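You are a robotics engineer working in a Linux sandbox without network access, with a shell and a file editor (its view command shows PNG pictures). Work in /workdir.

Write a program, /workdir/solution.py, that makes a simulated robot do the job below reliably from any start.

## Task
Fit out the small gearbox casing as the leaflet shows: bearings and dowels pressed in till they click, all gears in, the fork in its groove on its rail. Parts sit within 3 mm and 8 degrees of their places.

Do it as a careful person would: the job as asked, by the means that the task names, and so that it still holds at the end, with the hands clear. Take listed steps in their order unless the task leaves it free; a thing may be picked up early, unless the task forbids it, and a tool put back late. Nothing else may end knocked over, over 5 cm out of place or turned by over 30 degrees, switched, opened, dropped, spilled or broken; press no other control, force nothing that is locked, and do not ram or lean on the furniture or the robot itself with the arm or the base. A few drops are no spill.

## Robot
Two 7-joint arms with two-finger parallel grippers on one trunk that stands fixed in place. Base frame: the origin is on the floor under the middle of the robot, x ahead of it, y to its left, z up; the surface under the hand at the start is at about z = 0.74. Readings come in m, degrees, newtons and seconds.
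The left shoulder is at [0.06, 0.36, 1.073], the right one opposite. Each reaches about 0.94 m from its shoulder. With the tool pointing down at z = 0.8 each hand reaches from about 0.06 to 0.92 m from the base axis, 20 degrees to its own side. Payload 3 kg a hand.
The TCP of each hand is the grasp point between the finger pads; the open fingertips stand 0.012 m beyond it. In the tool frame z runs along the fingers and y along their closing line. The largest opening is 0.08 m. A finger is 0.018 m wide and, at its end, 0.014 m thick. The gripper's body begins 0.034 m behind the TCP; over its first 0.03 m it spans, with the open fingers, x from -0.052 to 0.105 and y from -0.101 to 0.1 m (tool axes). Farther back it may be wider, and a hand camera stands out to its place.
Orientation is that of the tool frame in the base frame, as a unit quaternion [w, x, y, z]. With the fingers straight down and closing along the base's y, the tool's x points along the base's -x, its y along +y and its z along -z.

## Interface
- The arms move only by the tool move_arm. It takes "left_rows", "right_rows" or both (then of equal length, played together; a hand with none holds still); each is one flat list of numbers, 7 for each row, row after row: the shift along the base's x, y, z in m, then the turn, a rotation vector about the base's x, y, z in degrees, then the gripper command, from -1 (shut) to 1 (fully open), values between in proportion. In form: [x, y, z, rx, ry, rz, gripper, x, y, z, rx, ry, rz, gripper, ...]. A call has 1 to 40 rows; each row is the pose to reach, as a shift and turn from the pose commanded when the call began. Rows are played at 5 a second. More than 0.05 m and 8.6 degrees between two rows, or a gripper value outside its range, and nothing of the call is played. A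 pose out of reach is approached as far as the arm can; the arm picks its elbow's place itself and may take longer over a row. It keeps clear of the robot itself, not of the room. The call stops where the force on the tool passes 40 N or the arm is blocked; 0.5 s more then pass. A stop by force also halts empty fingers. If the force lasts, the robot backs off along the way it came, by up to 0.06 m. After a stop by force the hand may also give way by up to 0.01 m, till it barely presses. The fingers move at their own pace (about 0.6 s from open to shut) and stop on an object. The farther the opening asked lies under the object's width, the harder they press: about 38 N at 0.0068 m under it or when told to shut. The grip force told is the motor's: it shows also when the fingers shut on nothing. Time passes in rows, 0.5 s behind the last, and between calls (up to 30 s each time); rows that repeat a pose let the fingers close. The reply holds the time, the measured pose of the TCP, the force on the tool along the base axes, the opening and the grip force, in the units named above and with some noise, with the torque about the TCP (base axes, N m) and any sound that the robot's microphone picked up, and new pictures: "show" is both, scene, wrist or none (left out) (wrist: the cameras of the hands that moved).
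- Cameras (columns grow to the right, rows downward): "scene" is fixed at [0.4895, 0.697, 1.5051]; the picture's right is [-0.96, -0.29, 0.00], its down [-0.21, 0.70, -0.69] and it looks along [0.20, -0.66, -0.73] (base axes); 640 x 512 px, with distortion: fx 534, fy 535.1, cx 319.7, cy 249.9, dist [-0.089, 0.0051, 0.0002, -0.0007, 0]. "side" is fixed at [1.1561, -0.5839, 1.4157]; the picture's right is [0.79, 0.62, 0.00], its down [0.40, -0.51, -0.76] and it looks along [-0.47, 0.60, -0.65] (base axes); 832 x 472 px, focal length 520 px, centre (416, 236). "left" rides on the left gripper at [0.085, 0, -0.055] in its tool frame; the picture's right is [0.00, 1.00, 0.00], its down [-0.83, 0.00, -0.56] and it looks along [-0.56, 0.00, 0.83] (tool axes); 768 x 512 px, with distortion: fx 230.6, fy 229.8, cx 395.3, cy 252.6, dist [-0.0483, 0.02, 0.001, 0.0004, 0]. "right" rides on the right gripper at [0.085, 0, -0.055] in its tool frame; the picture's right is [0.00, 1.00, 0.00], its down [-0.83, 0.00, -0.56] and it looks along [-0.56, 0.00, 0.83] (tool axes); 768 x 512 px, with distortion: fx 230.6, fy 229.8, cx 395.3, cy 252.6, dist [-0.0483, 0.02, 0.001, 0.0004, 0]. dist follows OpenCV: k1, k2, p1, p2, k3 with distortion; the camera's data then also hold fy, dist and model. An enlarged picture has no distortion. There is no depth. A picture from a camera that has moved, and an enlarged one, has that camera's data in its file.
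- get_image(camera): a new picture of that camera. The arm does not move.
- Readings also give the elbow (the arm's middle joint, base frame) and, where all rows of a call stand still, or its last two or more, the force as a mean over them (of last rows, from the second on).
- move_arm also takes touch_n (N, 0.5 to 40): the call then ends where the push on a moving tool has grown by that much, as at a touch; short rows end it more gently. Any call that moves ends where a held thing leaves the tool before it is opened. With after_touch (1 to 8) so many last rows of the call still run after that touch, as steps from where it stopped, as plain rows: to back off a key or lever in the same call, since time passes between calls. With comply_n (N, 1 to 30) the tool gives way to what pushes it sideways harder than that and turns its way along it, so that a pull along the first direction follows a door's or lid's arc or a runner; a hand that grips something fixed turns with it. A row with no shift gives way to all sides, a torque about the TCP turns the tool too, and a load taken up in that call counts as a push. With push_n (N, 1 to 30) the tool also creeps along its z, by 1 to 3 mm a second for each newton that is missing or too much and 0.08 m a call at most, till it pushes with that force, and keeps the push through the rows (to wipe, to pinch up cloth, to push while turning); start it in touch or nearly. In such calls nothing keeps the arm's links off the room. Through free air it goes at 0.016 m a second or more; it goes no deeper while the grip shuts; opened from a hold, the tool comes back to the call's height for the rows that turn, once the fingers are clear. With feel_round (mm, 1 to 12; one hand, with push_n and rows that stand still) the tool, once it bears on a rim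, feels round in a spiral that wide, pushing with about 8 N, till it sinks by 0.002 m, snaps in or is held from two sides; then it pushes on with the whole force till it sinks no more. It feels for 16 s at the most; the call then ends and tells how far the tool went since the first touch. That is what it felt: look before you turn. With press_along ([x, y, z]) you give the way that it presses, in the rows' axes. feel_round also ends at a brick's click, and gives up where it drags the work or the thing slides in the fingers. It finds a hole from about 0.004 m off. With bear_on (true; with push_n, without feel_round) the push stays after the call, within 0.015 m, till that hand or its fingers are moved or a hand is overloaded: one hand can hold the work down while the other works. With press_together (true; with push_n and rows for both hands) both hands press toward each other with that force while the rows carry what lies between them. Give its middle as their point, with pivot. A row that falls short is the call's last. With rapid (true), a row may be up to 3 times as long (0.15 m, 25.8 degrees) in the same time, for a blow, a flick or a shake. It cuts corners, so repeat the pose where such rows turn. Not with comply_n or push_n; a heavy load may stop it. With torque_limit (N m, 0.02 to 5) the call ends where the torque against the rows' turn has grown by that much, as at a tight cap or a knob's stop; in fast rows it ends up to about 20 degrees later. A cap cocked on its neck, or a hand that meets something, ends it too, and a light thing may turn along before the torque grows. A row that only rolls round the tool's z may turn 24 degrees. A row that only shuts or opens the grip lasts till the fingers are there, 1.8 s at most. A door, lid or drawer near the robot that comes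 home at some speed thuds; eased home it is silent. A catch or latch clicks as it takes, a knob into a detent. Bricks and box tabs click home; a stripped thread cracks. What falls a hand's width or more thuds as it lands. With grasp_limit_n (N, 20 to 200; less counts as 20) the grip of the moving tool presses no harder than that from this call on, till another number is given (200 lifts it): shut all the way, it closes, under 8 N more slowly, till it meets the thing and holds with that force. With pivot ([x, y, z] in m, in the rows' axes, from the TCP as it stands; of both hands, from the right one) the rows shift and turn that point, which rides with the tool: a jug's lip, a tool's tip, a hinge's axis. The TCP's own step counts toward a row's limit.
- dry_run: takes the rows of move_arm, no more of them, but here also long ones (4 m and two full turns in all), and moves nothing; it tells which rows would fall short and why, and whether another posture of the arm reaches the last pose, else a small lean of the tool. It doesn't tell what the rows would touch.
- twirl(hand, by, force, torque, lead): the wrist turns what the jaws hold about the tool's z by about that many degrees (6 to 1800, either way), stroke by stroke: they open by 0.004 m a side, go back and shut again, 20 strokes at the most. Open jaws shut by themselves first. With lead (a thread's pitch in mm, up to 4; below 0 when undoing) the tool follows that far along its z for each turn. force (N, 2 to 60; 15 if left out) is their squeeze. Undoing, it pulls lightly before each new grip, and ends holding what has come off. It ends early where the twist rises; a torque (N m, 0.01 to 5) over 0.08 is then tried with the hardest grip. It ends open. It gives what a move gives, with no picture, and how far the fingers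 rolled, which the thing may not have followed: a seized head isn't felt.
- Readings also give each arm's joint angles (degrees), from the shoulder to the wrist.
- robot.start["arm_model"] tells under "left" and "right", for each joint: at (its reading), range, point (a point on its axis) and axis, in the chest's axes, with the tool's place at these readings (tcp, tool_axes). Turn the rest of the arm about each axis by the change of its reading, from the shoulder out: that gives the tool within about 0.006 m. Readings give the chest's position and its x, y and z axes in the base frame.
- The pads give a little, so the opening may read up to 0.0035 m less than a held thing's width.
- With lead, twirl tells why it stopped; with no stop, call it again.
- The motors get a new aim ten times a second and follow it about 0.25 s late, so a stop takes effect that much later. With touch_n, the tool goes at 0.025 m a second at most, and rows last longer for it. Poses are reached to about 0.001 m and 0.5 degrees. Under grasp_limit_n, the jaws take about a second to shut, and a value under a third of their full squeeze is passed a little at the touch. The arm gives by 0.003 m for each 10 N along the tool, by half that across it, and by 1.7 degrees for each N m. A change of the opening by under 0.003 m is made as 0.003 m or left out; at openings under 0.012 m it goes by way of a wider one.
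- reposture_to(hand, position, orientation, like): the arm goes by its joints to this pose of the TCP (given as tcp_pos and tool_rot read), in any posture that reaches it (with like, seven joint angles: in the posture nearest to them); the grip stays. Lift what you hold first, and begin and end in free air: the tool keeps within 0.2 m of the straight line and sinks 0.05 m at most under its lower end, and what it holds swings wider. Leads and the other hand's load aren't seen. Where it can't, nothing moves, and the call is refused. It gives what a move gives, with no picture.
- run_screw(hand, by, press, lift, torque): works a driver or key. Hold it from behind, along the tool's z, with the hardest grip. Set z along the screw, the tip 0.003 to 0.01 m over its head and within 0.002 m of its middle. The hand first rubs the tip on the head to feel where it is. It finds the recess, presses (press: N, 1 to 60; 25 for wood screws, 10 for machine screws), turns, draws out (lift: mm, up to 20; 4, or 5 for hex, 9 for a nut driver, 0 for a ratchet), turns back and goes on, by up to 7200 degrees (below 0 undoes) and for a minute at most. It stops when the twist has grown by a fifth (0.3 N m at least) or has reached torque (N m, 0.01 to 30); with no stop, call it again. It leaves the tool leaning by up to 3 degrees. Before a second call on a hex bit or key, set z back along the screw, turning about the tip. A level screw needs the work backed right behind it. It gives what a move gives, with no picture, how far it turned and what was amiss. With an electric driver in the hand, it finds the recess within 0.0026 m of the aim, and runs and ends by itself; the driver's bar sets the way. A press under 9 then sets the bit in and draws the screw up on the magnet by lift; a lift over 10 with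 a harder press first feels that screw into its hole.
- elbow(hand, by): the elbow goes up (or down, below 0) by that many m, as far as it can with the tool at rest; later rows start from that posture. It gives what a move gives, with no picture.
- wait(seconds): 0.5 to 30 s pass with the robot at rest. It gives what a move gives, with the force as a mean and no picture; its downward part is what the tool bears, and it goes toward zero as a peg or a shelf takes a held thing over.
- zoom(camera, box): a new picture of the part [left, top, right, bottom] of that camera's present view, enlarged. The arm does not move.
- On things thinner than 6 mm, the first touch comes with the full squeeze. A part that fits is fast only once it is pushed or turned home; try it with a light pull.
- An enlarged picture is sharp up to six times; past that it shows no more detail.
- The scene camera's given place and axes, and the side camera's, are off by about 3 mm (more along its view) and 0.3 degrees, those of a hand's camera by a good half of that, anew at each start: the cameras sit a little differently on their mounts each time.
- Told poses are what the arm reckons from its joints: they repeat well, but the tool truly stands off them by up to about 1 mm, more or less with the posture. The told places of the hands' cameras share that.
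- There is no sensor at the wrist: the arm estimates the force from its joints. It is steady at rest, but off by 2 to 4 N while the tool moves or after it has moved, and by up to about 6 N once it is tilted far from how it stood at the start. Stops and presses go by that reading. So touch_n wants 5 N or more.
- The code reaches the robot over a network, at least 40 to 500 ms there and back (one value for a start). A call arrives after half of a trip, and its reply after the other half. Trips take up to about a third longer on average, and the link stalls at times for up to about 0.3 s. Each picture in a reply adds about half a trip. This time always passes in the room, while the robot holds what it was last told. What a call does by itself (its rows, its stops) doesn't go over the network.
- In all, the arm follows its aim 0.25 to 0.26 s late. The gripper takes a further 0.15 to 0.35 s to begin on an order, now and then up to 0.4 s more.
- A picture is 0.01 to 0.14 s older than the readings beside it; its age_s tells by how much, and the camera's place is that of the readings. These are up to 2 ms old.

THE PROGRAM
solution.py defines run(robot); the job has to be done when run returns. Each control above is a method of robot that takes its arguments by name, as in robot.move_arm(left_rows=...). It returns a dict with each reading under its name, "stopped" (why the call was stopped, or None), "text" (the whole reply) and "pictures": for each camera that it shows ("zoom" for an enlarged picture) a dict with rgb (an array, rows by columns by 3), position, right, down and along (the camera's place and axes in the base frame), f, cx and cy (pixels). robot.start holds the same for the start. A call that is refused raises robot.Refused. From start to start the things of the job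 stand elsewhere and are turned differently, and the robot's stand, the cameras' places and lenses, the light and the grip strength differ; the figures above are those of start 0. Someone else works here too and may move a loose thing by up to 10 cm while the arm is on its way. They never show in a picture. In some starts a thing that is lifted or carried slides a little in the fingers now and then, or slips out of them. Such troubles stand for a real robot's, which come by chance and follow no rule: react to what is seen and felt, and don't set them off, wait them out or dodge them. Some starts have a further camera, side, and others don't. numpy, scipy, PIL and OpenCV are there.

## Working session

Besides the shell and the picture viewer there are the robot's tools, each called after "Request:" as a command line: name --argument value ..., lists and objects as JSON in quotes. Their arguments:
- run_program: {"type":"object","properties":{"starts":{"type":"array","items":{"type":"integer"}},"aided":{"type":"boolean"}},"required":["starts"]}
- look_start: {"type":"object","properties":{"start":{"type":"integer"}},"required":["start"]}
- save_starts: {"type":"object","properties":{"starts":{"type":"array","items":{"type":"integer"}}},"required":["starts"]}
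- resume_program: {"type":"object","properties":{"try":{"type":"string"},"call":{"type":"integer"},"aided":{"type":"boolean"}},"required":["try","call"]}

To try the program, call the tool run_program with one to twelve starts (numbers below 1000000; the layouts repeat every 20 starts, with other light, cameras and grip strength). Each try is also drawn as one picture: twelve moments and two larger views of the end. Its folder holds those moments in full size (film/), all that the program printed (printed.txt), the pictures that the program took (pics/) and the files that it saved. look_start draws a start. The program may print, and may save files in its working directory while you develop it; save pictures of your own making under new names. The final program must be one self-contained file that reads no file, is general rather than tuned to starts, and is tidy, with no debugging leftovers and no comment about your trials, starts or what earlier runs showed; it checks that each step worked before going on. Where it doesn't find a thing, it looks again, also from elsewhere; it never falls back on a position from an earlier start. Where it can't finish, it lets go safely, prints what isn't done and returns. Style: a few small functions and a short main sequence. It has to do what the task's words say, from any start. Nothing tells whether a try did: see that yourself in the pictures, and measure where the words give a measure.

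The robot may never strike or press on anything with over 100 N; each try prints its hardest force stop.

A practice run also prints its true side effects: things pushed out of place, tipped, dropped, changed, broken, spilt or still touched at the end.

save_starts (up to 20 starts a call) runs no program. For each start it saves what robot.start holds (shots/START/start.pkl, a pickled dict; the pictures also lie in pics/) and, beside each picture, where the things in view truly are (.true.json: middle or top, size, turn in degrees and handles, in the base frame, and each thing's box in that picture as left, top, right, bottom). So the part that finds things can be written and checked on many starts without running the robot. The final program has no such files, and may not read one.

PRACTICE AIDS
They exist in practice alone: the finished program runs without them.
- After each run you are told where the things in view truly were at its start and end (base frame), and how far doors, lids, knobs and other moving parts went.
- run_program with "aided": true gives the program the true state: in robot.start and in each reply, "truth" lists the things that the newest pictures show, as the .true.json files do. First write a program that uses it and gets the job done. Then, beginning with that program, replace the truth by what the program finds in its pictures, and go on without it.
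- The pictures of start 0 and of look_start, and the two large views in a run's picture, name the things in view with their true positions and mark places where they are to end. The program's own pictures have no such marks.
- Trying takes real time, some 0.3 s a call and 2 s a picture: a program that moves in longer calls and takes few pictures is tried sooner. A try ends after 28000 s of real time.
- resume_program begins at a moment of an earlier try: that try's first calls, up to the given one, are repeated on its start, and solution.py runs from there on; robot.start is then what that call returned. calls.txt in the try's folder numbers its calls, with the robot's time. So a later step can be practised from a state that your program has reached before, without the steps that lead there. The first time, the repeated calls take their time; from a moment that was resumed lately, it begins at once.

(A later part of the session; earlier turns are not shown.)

View /workdir/m1.png

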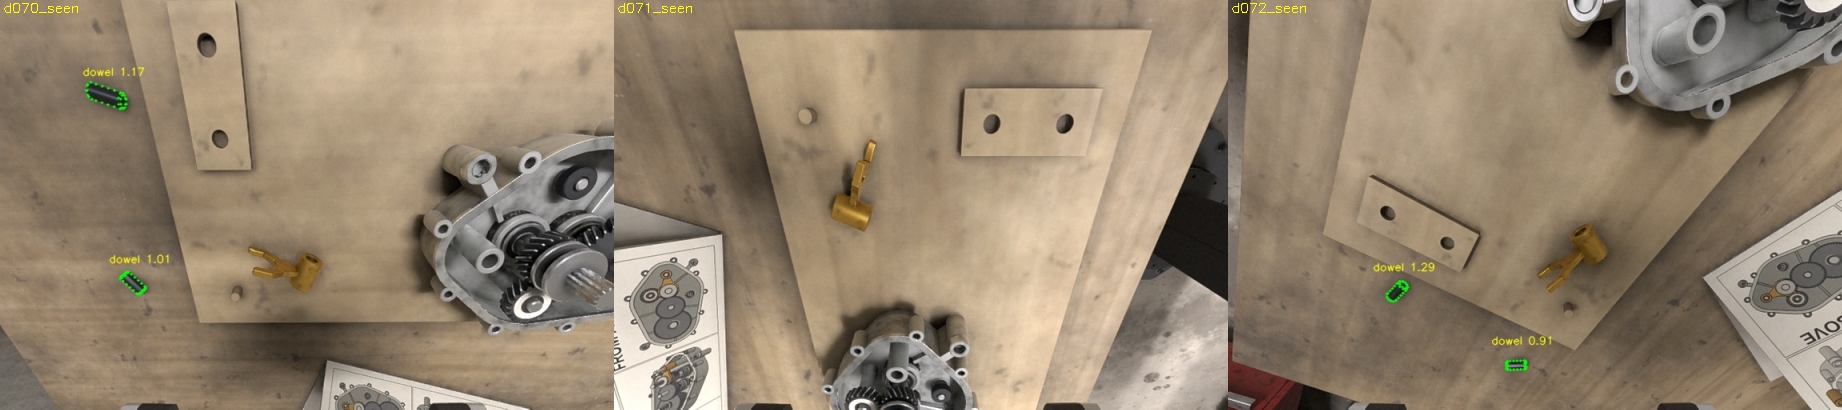

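```bash
cd /workdir && cat src/a_vision.py src/b_models.py
```

```text
"""Fits out the small gearbox casing. Lengths are in mm and angles in degrees, in the base frame."""
import contextlib
import functools
import itertools
import re
from typing import NamedTuple

import cv2
import numpy as np
from scipy.spatial.transform import Rotation

UP = np.array([0.0, 0.0, 1.0])
CAMERA_AT = np.array([85.0, 0.0, -55.0])
CAMERA_AXES = Rotation.from_matrix([[0, 1, 0], [-0.82693, 0, -0.56231], [-0.56231, 0, 0.82693]]).as_matrix()


def unit(v):
    return v / np.maximum(np.linalg.norm(v, axis=-1, keepdims=True), 1e-9)


def turn(rotvec):
    return Rotation.from_rotvec(np.array(rotvec, float), degrees=True).as_matrix()


def leaning(heading, tilt):
    """The rotation that tilts z toward that heading."""
    return turn(heading * UP) @ turn((0, tilt, 0))


def apart(a, b):
    """The distance of two points, seen from above."""
    return float(np.hypot(a[0] - b[0], a[1] - b[1]))


class Trouble(Exception):
    """A step has not worked out."""


class Pose:
    """A rigid placement; calling it maps local points to the outer frame."""

    def __init__(self, pos=(0, 0, 0), rot=np.eye(3)):
        self.pos, self.rot = np.array(pos, float), np.array(rot, float)

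    def __call__(self, pts):
        return np.asarray(pts, float) @ self.rot.T + self.pos

    def __mul__(self, other):
        return Pose(self(other.pos), self.rot @ other.rot)

    def inv(self):
        return Pose(-self.pos @ self.rot, self.rot.T)

    def shifted(self, by):
        return Pose(self.pos + by, self.rot)

    def raised(self, by):
        return self.shifted(by * UP)

    def angle_to(self, other):
        return float(np.degrees(Rotation.from_matrix(self.rot.T @ other.rot).magnitude()))

    @property
    def yaw(self):
        return float(np.degrees(np.arctan2(self.rot[1, 0], self.rot[0, 0])))

    @property
    def axis(self):
        return self.rot[:, 2]

    @property
    def heading(self):
        return float(np.degrees(np.arctan2(self.rot[1, 2], self.rot[0, 2])))

    @property
    def tilt(self):
        return float(np.degrees(np.arccos(np.clip(self.rot[2, 2], -1, 1))))


def circle(r, z, weight=1, dark=0, x=0, y=0):
    """Edge samples: rows of point, tangent, weight and dark side (1 inside, -1 outside, 0 either)."""
    a = np.linspace(0, 2 * np.pi, int(np.clip(3 * r, 16, 64)), endpoint=False)
    c, s, one = np.cos(a), np.sin(a), np.ones_like(a)
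    return np.c_[x + r * c, y + r * s, z * one, -s, c, 0 * a, weight * one, dark * one]


def line(a, b, weight=1, dark=0, step=2):
    a, b = np.array(a, float), np.array(b, float)
    n = max(1, round(np.linalg.norm(b - a) / step))
    return np.c_[a + np.outer((np.arange(n) + 0.5) / n, b - a), np.tile([*unit(b - a), weight, dark], (n, 1))]


def spaced(first, last, step):
    return np.linspace(first, last, 1 + int(np.ceil(abs(last - first) / step)))


def disc(radius, z, step, filled):
    return np.array([(r * np.cos(a), r * np.sin(a), z) for r in (spaced(0, radius, step) if filled else [radius])
                     for a in spaced(0, 2 * np.pi, step / max(r, 0.1))])


def placed(edges, pose):
    return np.c_[pose(edges[:, :3]), edges[:, 3:6] @ pose.rot.T, edges[:, 6:]]


def contrast(change, dark):
    """How much a change of log colour looks like an edge with that dark side."""
    r, g, b = change[..., 0], change[..., 1], change[..., 2]
    mean = (r + g + b) / 3
    return np.sqrt(mean ** 2 + (r - g) ** 2 + (b - g) ** 2) * (mean * dark >= 0)


class View:
    """A picture without distortion and the camera that took it."""

    def __init__(self, picture, eye_fix=np.zeros(3)):
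        self.rgb = np.ascontiguousarray(picture['rgb'])
        self.f, self.centre = picture['f'], np.array([picture['cx'], picture['cy']])
        self.axes = Rotation.from_matrix([picture[k] for k in ('right', 'down', 'along')]).as_matrix()
        rot = self.axes.T @ CAMERA_AXES
        self.tool = Pose(1000 * np.array(picture['position']) - rot @ CAMERA_AT, rot)
        self.eye = self.tool(CAMERA_AT + eye_fix)
        self.log = np.log(self.rgb.astype(np.float32) + 20)
        self.blurs = {}

    def project(self, pts):
        q = (pts - self.eye) @ self.axes.T
        return (self.centre + self.f * q[..., :2] / np.maximum(q[..., 2:], 1)).astype(np.float32)

    def scale(self, point):
        """Pixels for each mm at that point."""
        return self.f / max((point - self.eye) @ self.axes[2], 1)

    def shows(self, pts):
        uv = self.project(pts)
        return np.all((uv > 3) & (uv < np.array(self.rgb.shape[1::-1]) - 4), axis=-1)

    def ground_point(self, uv, z):
        ray = np.append((np.array(uv) - self.centre) / self.f, 1) @ self.axes
        return self.eye + ray * (z - self.eye[2]) / min(ray[2], -1e-3)

    def blurred(self, sigma):
        level = max(0, round(2 * np.log2(sigma / 0.8)))
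        if level not in self.blurs:
            self.blurs[level] = cv2.GaussianBlur(self.log, (0, 0), 0.8 * 2 ** (level / 2))
        return self.blurs[level]

    def colours(self):
        """How grey, red and bronze each pixel is, as against the wood around."""
        r, g, b = cv2.split(cv2.GaussianBlur(np.log(self.rgb.astype(np.float32) + 3), (0, 0), 1.2))
        warm = r - b - np.percentile((r - b)[::4, ::4], 70)
        red = np.clip((r - 2 * g + b - 0.3) / 0.3, 0, 1)
        dark = np.clip((np.median(g[::4, ::4]) - g - 0.6) / 0.3, 0, 0.5) * (1 - red)
        yellow = np.clip((g - b - np.median((g - b)[::4, ::4]) - 0.3) / 0.3, 0, 1) * (1 - red)
        return {'grey': np.maximum(np.clip((-warm - 0.13) / 0.15, 0, 1), dark), 'red': red,
                'bronze': np.maximum(yellow, np.clip((g - np.log(205)) / 0.1, 0, 1), dtype=np.float32)}

    def sample(self, image, pts):
        return cv2.remap(image, self.project(pts), None, cv2.INTER_LINEAR, borderMode=cv2.BORDER_REPLICATE)

    def lengths(self, edges):
        """What share of its length each edge sample shows."""
        return np.linalg.norm(np.cross(edges[:, 3:6], unit(edges[:, :3] - self.eye)), axis=1)

    def find_edges(self, edges, reach):
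        """For each edge sample: the way across it, how far off the picture's edge lies, and its clearness."""
        pts, tangents = edges[:, :3], edges[:, 3:6]
        across = unit(np.cross(pts - self.eye, tangents))
        scale = self.scale(pts.mean(0))
        step = max(reach / 5, 0.5 / scale)
        offsets = np.arange(-12, 13) * step
        blurred = self.blurred(0.8 * step * scale)
        rays = pts[:, None] + offsets[:, None] * across[:, None]
        profile = sum(self.sample(blurred, rays + k * tangents[:, None]) for k in (-0.4, 0, 0.4)) / 3
        slope = contrast(profile[:, 2:] - profile[:, :-2], edges[:, 7:])
        before, here, after = slope[:, :-2], slope[:, 1:-1], slope[:, 2:]
        clear = here / (here + 0.06) * (here >= before) * (here >= after)
        best = np.arange(len(pts)), (clear * np.exp(-0.5 * (offsets[2:-2] / (6 * step)) ** 2)).argmax(1)
        nudge = 0.5 * (before - after)[best] / np.minimum((before - 2 * here + after)[best], -1e-6)
        return across, offsets[2:-2][best[1]] + step * np.clip(nudge, -1, 1), clear[best]

    def sweep(self, edges, reach):
        """The shift across the line of sight, within reach, that lays the edge samples best on the picture."""
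        if len(edges) == 0:
            return np.zeros(3)
        middle = edges[:, :3].mean(0)
        step = max(reach / 10, 0.3)
        sight = unit(middle - self.eye)
        side = unit(np.cross(self.axes[1], sight))
        shifts = np.mgrid[-reach:reach + 0.01:step, -reach:reach + 0.01:step].reshape(2, -1).T
        shifts = shifts @ np.array([side, np.cross(sight, side)])
        across = step * 0.8 * unit(np.cross(edges[:, :3] - self.eye, edges[:, 3:6]))
        blurred = self.blurred(0.6 * step * self.scale(middle))
        pts = edges[:, :3] + shifts[:, None]
        slope = contrast(self.sample(blurred, pts + across) - self.sample(blurred, pts - across), edges[:, 7])
        return shifts[(slope / (slope + 0.25) @ edges[:, 6]).argmax()]

    def unscreened(self, samples, screens):
        """The samples that are in the picture and not behind one of the screens."""
        samples = samples[self.shows(samples[:, :3])]
        for screen, at in screens:
            samples = samples[~screen.hides(at.inv()(samples[:, :3]), at.inv()(self.eye))]
        return samples

    def visible(self, shape, pose, screens=()):
        return self.unscreened(placed(shape.outline(pose.inv()(self.eye)), pose), screens)

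    def plainness(self, shape, pose, screens):
        """1 if the shape's bare faces look bare where they are seen squarely; down to 0 if they show edges."""
        eye = pose.inv()(self.eye)
        faces = shape.faces[np.abs(unit(eye - shape.faces)[:, 2]) > 0.55]
        pts = self.unscreened(pose(faces[~shape.hides(faces, eye)]), screens)[None]
        if pts.size < 90:
            return 1
        blurred = self.blurred(0.6 * self.scale(pose.pos))
        slopes = [contrast(self.sample(blurred, pts + a) - self.sample(blurred, pts - a), 0) for a in self.axes[:2]]
        return np.clip(2.2 - 4 * np.mean(np.hypot(*slopes) > 0.25), 0, 1)


class Shape:
    """Upright cylinders (radius, foot, top, edge weight, x, y) with further edges drawn on them.

    Its bare faces are level rings (inner radius, outer radius, height).
    """

    def __init__(self, solids, marks=(), dark=0, faces=()):
        self.solids = np.array([(*s, 0, 0)[:6] for s in solids], float)
        self.dark = dark
        rims = [circle(r, z, w, 0, x, y) for r, *ends, w, x, y in self.solids if w for z in ends]
        self.edges = np.vstack([*rims, *marks])
        rings = [circle(r, z)[:, :3] for *radii, z in faces for r in spaced(*radii, 4)]
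        self.faces = np.vstack([np.zeros((0, 3)), *rings])
        self.height = self.solids[:, 2].max()
        self.skin = np.vstack([circle(r, z, x=x, y=y)[:, :3] for r, foot, top, _, x, y in self.solids
                               for z in np.linspace(foot, top, 2 + int((top - foot) / 6))])

    def cloud(self, step):
        """Points all over the surface, about a step apart."""
        return np.vstack([(x, y, 0) + disc(r, z, step, filled=z in (foot, top)) for r, foot, top, _, x, y in self.solids
                          for z in spaced(foot, top, step)])

    def hides(self, pts, eye):
        r, foot, top, _, x, y = self.solids.T[:, :, None]
        dx, dy, dz = (eye - pts).T + 1e-9
        px, py = pts[:, 0] - x, pts[:, 1] - y
        one, other = (foot + 0.1 - pts[:, 2]) / dz, (top - 0.1 - pts[:, 2]) / dz
        enter, leave = np.maximum(np.minimum(one, other), 0), np.minimum(np.maximum(one, other), 1)
        t = np.clip(-(px * dx + py * dy) / (dx * dx + dy * dy), enter, leave)
        return ((enter < leave) & (np.hypot(px + t * dx, py + t * dy) < r - 0.15)).any(0)

    def outline(self, eye):
        edges = [self.edges]
        for r, foot, top, weight, x, y in self.solids:
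            away = np.hypot(eye[0] - x, eye[1] - y)
            if weight and away > r and top - foot > 3:
                for side in (-1, 1):
                    a = np.arctan2(eye[1] - y, eye[0] - x) + side * np.arccos(r / away)
                    at = x + r * np.cos(a), y + r * np.sin(a)
                    edges.append(line((*at, foot), (*at, top), weight, side * self.dark))
        edges = np.vstack(edges)
        return edges[~self.hides(edges[:, :3], eye)]


def fit(views, shape, pose, spread, frame=None, screens=(), reaches=(1.2, 0.7, 0.4, 0.3)):
    """Refines a pose on the pictures' edges; spread says how far it may be off along and about the frame's axes.

    Returns the pose and the share of the shape's edges that the pictures bear out.
    """
    frame = frame or Pose(pose((0, 0, shape.height / 2)))
    now, x = pose, np.zeros(6)
    for reach in reaches:
        rows = []
        for view in views:
            edges = view.visible(shape, now, screens)
            if len(edges) > 5:
                across, off, clear = view.find_edges(edges, reach)
                lever = np.radians(np.cross(edges[:, :3] - frame.pos, across))
                slopes = np.c_[across @ frame.rot, lever @ frame.rot]
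                blur = max(0.5 * reach, 0.7 / view.scale(frame.pos))
                rows.append(np.c_[slopes, off + slopes @ x, clear, edges[:, 6], blur / edges[:, 6]])
        if not rows:
            return pose, 0
        rows = np.vstack(rows)
        slopes, (off, clear, weight, slack) = rows[:, :6], rows[:, 6:].T
        for _ in range(5):
            agree = clear / (1 + ((off - slopes @ x) / slack) ** 2)
            weighted = slopes.T * agree / (2 * slack) ** 2
            x = np.linalg.solve(weighted @ slopes + np.diag(1 / np.square(spread)), weighted @ off)
        now = frame * Pose(x[:3], turn(x[3:])) * frame.inv() * pose
    return now, agree @ weight / weight.sum() * np.mean([view.plainness(shape, now, screens) for view in views])


def by_quality(result):
    return result[1]


def cheapest(options):
    return min(options, key=lambda option: option[0])


class Fork(Shape):
    """The selector fork: a hub, and a two-pronged plate that points along x."""

    HALF = [(8.5, 6.2), (23.5, 11), (34.5, 20), (50, 20), (50, 15.5), (46.5, 13.3), (37, 13.3), (28.5, 6), (28.5, 0)]
    UNDER, OVER = 12.6, 17.6

    def __init__(self):
        plate = [(r, self.UNDER, self.OVER, 0, x, k * y) for r, x, y in
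                 ((6, 14, 2), (7, 21, 3), (3, 29, 11), (3, 35, 15.5), (3, 41, 16.6), (3, 47, 17)) for k in (1, -1)]
        corners = self.HALF + [(x, -y) for x, y in self.HALF[-2::-1]]
        self.rim = np.vstack([line((*a, 0), (*b, 0)) for a, b in zip(corners, corners[1:])])
        super().__init__([(10.35, 0.85, 27.1, 1)] + plate,
                         [circle(6.2, 28.1), circle(5.3, 27, dark=1), placed(self.rim, Pose(self.OVER * UP))])

    def outline(self, eye):
        facing = (np.cross(UP, self.rim[:, 3:6]) * (eye - self.rim[:, :3])).sum(1) > 0
        under = placed(self.rim[facing], Pose(self.UNDER * UP))
        return np.vstack([super().outline(eye), under[~self.hides(under[:, :3], eye)]])


class Kind:
    """A kind of part.

    Its colour shows at the core's rings (radius, height, x). A good fit from afar reaches the usual quality. It can
    rest at the tilts given, and at the odd ones after a fall. It is gripped with the TCP at that height on its axis,
    where it has that width.
    """

    def __init__(self, name, shape, colour, core, usual, tilts, odd_tilts, grip, width, fill=0.7, two_way=False):
        self.name, self.shape, self.colour, self.usual = name, shape, colour, usual
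        self.tilts, self.odd_tilts = tilts, odd_tilts
        self.grip, self.width, self.fill, self.two_way = grip, width, fill, two_way
        self.core = np.vstack([circle(r, z, x=x)[::3, :3] for r, z, x in [(*c, 0)[:3] for c in core]])
        self.rim = shape.skin[np.hypot(*shape.skin[:, :2].T).argmax()]
        self.cloud = shape.cloud(1.5)
        self.size, self.flat = np.ptp(self.cloud, axis=0).max(), shape.height < width

    def likeness(self, quality, pose, view):
        """A fit's quality as against the usual. Less is asked of a shaft seen from the side: it mirrors the wood."""
        sideways = 1 - (unit(pose(self.core.mean(0)) - view.eye) @ pose.axis) ** 2
        return quality / self.usual / (1 - 0.22 * sideways * (self in (LAYSHAFT, DRIVE_SHAFT)))


BIG_BEARING = Kind(
    'red bearing',
    Shape([(19.96, 0.8, 11, 0.6)], [circle(16.5, 11.1), circle(12, 11.25), circle(8.5, 11.25), circle(19.2, 12, 0.6)]),
    'red', core=[(14.2, 11.2)], usual=0.62, tilts=(0, 22, 45), odd_tilts=(68, 90),
    grip=17.5, width=40, fill=0.4, two_way=True)
SMALL_BEARING = Kind(
    'small bearing',
    Shape([(15.95, 0.7, 9, 0.6)],
          [circle(13, 9.05, dark=1), circle(9, 9.25, dark=-1), circle(6, 9.25), circle(15.2, 10.05, 0.6)]),
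    'grey', core=[(11, 9.2)], usual=0.6, tilts=(0, 22, 45), odd_tilts=(68, 90),
    grip=16.5, width=32, fill=0.4, two_way=True)
MAGNET = Kind(
    'ring magnet', Shape([(10.93, 0.8, 9.25, 1)], [circle(4.4, 9.25)], dark=1),
    'grey', core=[(8, 10)], usual=0.64, tilts=(0, 30), odd_tilts=(60, 90), grip=14.5, width=22, two_way=True)
REVERSE_GEAR = Kind(
    'reverse gear', Shape([(17, 0, 12, 0.3)], [circle(13, 12, dark=-1), circle(7.9, 12, dark=1), circle(5.3, 12)]),
    'grey', core=[(6.6, 12), (15, 12)], usual=0.68, tilts=(0, 22, 45), odd_tilts=(68, 90),
    grip=14.5, width=33.5, fill=0.4, two_way=True)
WHEEL = Kind(
    'final drive wheel',
    Shape([(8.1, 0, 19, 1), (11.5, 19, 22.5, 1), (39.3, 23.8, 37.9, 0.3), (12.95, 38.6, 47.2, 1),
           (9.03, 48.5, 70.5, 0.7)], [circle(8.15, 72, 0.7)], faces=[(18, 34, 38.6), (16, 34, 23.3)]),
    'grey', core=[(20, 37), (34, 37)], usual=0.53, tilts=(0, 18, 38), odd_tilts=(9, 28, 55, 72, 90, 112, 134),
    grip=66, width=18, fill=0.6)
LAYSHAFT = Kind(
    'layshaft',
    Shape([(5.6, 0, 19, 1), (7.5, 19, 22, 0), (13, 22.5, 39, 0.3), (29.3, 42.5, 53.1, 0.3), (6.97, 53.8, 74.4, 1)],
          [circle(6.15, 75.7)], faces=[(11, 24, 54.6), (18, 24, 41.4)]),
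    'grey', core=[(13, 50), (25, 44)], usual=0.51, tilts=(0, 20, 60), odd_tilts=(10, 33, 47, 75, 90, 114, 134),
    grip=70, width=14, fill=0.52)
DRIVE_SHAFT = Kind(
    'drive shaft',
    Shape([(5.6, 0, 19, 1), (8.5, 19, 39, 1), (16.9, 39, 53.9, 0.3), (9, 54, 59, 0), (17.95, 59.5, 62.9, 1),
           (12.5, 63, 72, 0.5), (17.95, 71.9, 75.1, 1), (7.47, 76.5, 100.5, 0.7)], [circle(6.65, 101.8, 0.7)]),
    'grey', core=[(12, 74), (3, 62), (3, 90)], usual=0.44, tilts=(0, 86), odd_tilts=(15, 30, 45, 60, 73, 100),
    grip=93, width=15, fill=0.5)
FORK = Kind(
    'selector fork', Fork(),
    'bronze', core=[(7, 26), (5, 16, 20), (1, 16, 26)], usual=0.55, tilts=(0, 18, 34), odd_tilts=(-18, -36, 55),
    grip=24, width=21, fill=0.5)
RAIL = Kind(
    'selector rail', Shape([(5, 1, 88.9, 1)], [circle(3.9, 0), circle(3.9, 90.4)]),
    'grey', core=[(2, 89)], usual=0.5, tilts=(0, 90), odd_tilts=(15, 30, 45, 60, 75), grip=86, width=10, two_way=True)
DOWEL = Kind(
    'dowel', Shape([(4.9, 0.95, 21.05, 1)], [circle(3.9, 0), circle(3.9, 22)], dark=1),
    'grey', core=[(2, 6), (2, 16)], usual=0.55, tilts=(0, 90), odd_tilts=(30, 60), grip=18, width=10, two_way=True)
PRONGS = Shape(FORK.shape.solids[:1] * (1, 1, 1, 0, 1, 1), [
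    line((x0, k * (y0 + side), Fork.OVER), (x1, k * (y1 + side), Fork.OVER), step=1)
    for k in (1, -1) for side in (-2, 2)
    for x0, y0, x1, y1 in ((12, 4, 26, 8.5), (26, 8.5, 35.7, 16.6), (35.7, 16.6, 47, 16.6))])
SHAFTS = (WHEEL, LAYSHAFT, DRIVE_SHAFT)

# The casing's frame lies on the table under the middle bearing seat, with y toward the big seat.
TABLE_Z = 740.0
BIG_SEAT, MIDDLE_SEAT, THIRD_SEAT = (0, 51.9), (0, -0.05), (0, -46.15)
RAIL_BOSS, POST, PIN = (0, -88.2), (34.03, -46.2), (-42.95, -22.1)
NEAR_BOSS, FAR_BOSS, RIBS = (-55.95, -104.15), (62.15, 85.7), [(-48, -95), (52, 80)]
LUGS = [(-75.8, -17.8), (-64, 42.35), (-40.3, 97.55), (17.15, 110.4), (69.6, 8.3), (71.4, -52.3), (36, -102.05),
        (-17.4, -119.2), (-59.4, -74.75)]
WALL = [(-71, -25), (-66, 10), (-58, 55), (-45, 82), (-20, 100), (5, 105), (28, 96), (45, 75), (53, 45), (60, 0),
        (66, -35), (58, -62), (30, -98), (10, -116), (-8, -118), (-25, -104), (-56, -66), (-68, -45)]
RINGS = [(BIG_SEAT, 20.25), (MIDDLE_SEAT, 16.27), (THIRD_SEAT, 16.27)]
CASING = Shape(
    [(9.5, 12, 71.3, 0, *RAIL_BOSS), (8, 12, 60.4, 0, *POST), (4.8, 60, 78, 0, *POST), (3.6, 28, 40, 0, *PIN)]
    + [(9.5, 12, 55.2, 0, *at) for at in (NEAR_BOSS, FAR_BOSS)] + [(6.5, 12, 55.5, 0, *at) for at in LUGS]
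    + [(6, 12, 52, 0, *at) for at in RIBS] + [(r + 4, 20, 36, 0, *at) for at, r in RINGS],
    [circle(r, z, weight, dark, *at) for places, z, outer, inner in (
        (LUGS, 55.65, 6.55, 3.1), ([NEAR_BOSS, FAR_BOSS], 55.3, 9.45, 5.33), ([RAIL_BOSS], 71.35, 9.5, 5.25))
     for at in places for r, weight, dark in ((outer, 0.7, 0), (inner, 1, 1))]
    + [circle(r + more, 36.2, weight, 0, *at) for at, r in RINGS for more, weight in ((0, 0.8), (4.05, 0.5))]
    + [circle(4.05, 78.6, 1, 0, *POST), circle(2.9, 40.25, 1, 0, *PIN)])
# The table's x and y limits. Then the same, with the height of the top, for the board and what is fixed on it.
TABLE = (-238, 400, -580, 590)
FIXTURES = [(-165, 95, -325, 315, 12), (-135, 65, 135, 305, 33), (-140, -50, -295, -255, 20),
            (50.5, 59.5, -284.5, -275.5, 26)]


class Seat(NamedTuple):
    """A place for a part in the casing's frame.

    The part's foot enters at the mouth's height and comes to rest at the foot's. A press fit then goes further in.
    """

    name: str
    kind: Kind
    at: tuple
    foot: float
    mouth: float
    press: float = 0

    @property
    def pose(self):
        return Pose((*self.at, self.foot), turn(90 * UP))

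    @property
    def entry(self):
        return np.array([*self.at, self.mouth])


JOB = [Seat('red bearing', BIG_BEARING, BIG_SEAT, 28.7, 36.2, press=0.7),
       Seat('middle bearing', SMALL_BEARING, MIDDLE_SEAT, 30.7, 36.2, press=0.7),
       Seat('third bearing', SMALL_BEARING, THIRD_SEAT, 30.7, 36.2, press=0.7),
       Seat('ring magnet', MAGNET, PIN, 28, 40.2),
       Seat('final drive wheel', WHEEL, BIG_SEAT, 21.5, 40),
       Seat('layshaft', LAYSHAFT, MIDDLE_SEAT, 21.5, 40),
       Seat('reverse gear', REVERSE_GEAR, POST, 60.6, 78.6),
       Seat('drive shaft', DRIVE_SHAFT, THIRD_SEAT, 21.5, 40),
       Seat('selector fork', FORK, RAIL_BOSS, 71.8, 79),
       Seat('selector rail', RAIL, RAIL_BOSS, 32, 100),
       Seat('far dowel', DOWEL, FAR_BOSS, 49.3, 55.3, press=3.3),
       Seat('near dowel', DOWEL, NEAR_BOSS, 49.3, 55.3, press=3.3)]
# The holes in the board's blocks, and the places where a part can be stood to take it anew.
HOLES = [Seat('wheel hole', WHEEL, (-90, 250), 13.5, 33), Seat('rail hole', RAIL, (-95, 160), 12, 33)]
HOLES += [Seat('shaft hole', kind, at, 13.5, 33) for kind in (LAYSHAFT, DRIVE_SHAFT) for at in ((15, 170), (25, 260))]
STANDS = HOLES + [Seat('near boss', DOWEL, NEAR_BOSS, 49.3, 55.3)]
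HOLES += [Seat('dowel hole', DOWEL, (x, -275), 12, 20) for x in (-70, -120)]


def in_casing(pts, margin=0):
    """Which of these points of the casing's frame lie within its wall, seen from above."""
    corners = np.array(WALL, float)
    sides = unit(np.roll(corners, -1, 0) - corners)
    offsets = pts[..., None, :2] - corners
    return (sides[:, 0] * offsets[..., 1] - sides[:, 1] * offsets[..., 0] < margin).all(-1)


def on_table(point):
    """Whether that point of the casing's frame is over the table."""
    x0, x1, y0, y1 = TABLE
    return x0 < point[0] < x1 and y0 < point[1] < y1


def ground(casing, pts):
    """The height of what is fixed under these points."""
    local = casing.inv()(pts)
    x, y = local[..., 0], local[..., 1]
    height = 20.0 * in_casing(local)
    for x0, x1, y0, y1, top in FIXTURES:
        height = np.maximum(height, top * ((x0 <= x) & (x <= x1) & (y0 <= y) & (y <= y1)))
    return casing.pos[2] + height


class Blocks:
    """The board and what is fixed on it, as a shape that hides what stands down in its holes."""

    @staticmethod
    def hides(pts, _):
        return pts[:, 2] < ground(Pose(), pts) - 3


class Leaflet:
    """The leaflet on its stand, as a wedge. Its frame lies before the middle of its front edge, with x to the back."""

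    DEPTH, HALF, TOP, LEAN, MARGIN = 193, 210, 265, 0.57, 5

    @classmethod
    def cloud(cls):
        x, y = np.mgrid[0:cls.DEPTH:1.5, -cls.HALF:cls.HALF:1.5].reshape(2, -1)
        return np.c_[x, y, np.minimum(x / cls.LEAN + 3, cls.TOP)]

    @classmethod
    def hides(cls, pts, eye):
        x, y, z = (pts + np.linspace(0, 1, 30)[:, None, None] ** 2 * (eye - pts)).T
        return ((cls.LEAN * z + cls.MARGIN < x) & (x < cls.DEPTH) & (np.abs(y) < cls.HALF) & (z < cls.TOP)).any(1)

    @classmethod
    def border(cls, inward):
        """Points along the front edge and up the sides of its face, that far in from them."""
        front = [(inward * cls.LEAN, y, inward) for y in spaced(10 - cls.HALF, cls.HALF - 10, 20)]
        sides = [(z * cls.LEAN, k * (cls.HALF - inward), z) for z in range(10, 70, 10) for k in (1, -1)]
        return np.array(front + sides) + (cls.MARGIN, 0, 0)


def box_points(x0, x1, y1, z0, z1, step):
    """Points on the sides and the far end of a box in the tool frame that reaches from y = 0 to y1."""
    box = np.stack(np.meshgrid(spaced(x0, x1, step), spaced(0, y1, step), spaced(z0, z1, step)), -1).reshape(-1, 3)
    return box[((box == (x0, y1, z1)) | (box == (x1, y1, z1))).any(1)]


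@functools.cache
def hand_points(opening):
    """Points on the hand in the tool frame: tapering fingers, body, the box on it, camera, its bracket and wrist."""
    finger = box_points(-9, 9, 14.5, -34, 12, 3)
    finger[:, 1] = opening / 2 + finger[:, 1] * (1 + (12 - finger[:, 2]) / 55)
    half = np.vstack([finger, box_points(-23, 23, 101, -110, -34, 10), box_points(-52, -23, 35, -110, -42, 10),
                      box_points(60, 105, 25, -90, -47, 10), box_points(23, 60, 20, -110, -60, 10),
                      box_points(-48, 48, 40, -260, -80, 16)])
    return np.vstack([half, half * (1, -1, 1)])


@functools.cache
def hand_screen(opening):
    """The hand as a shape that hides things from its camera."""
    tip = [(4.5, -6, 11, x, out) for out in (4, 10.5) for x in (-5, 5)]
    finger = tip + [(11, -22, -6, 0, 13), (11, -36, -22, 0, 17)]
    return Shape([(r, z0, z1, 0, x, k * (opening / 2 + out)) for k in (1, -1) for r, z0, z1, x, out in finger]
                 + [(24, -110, -34, 0, 0, y) for y in range(-80, 81, 20)], [circle(1, 0)])
```

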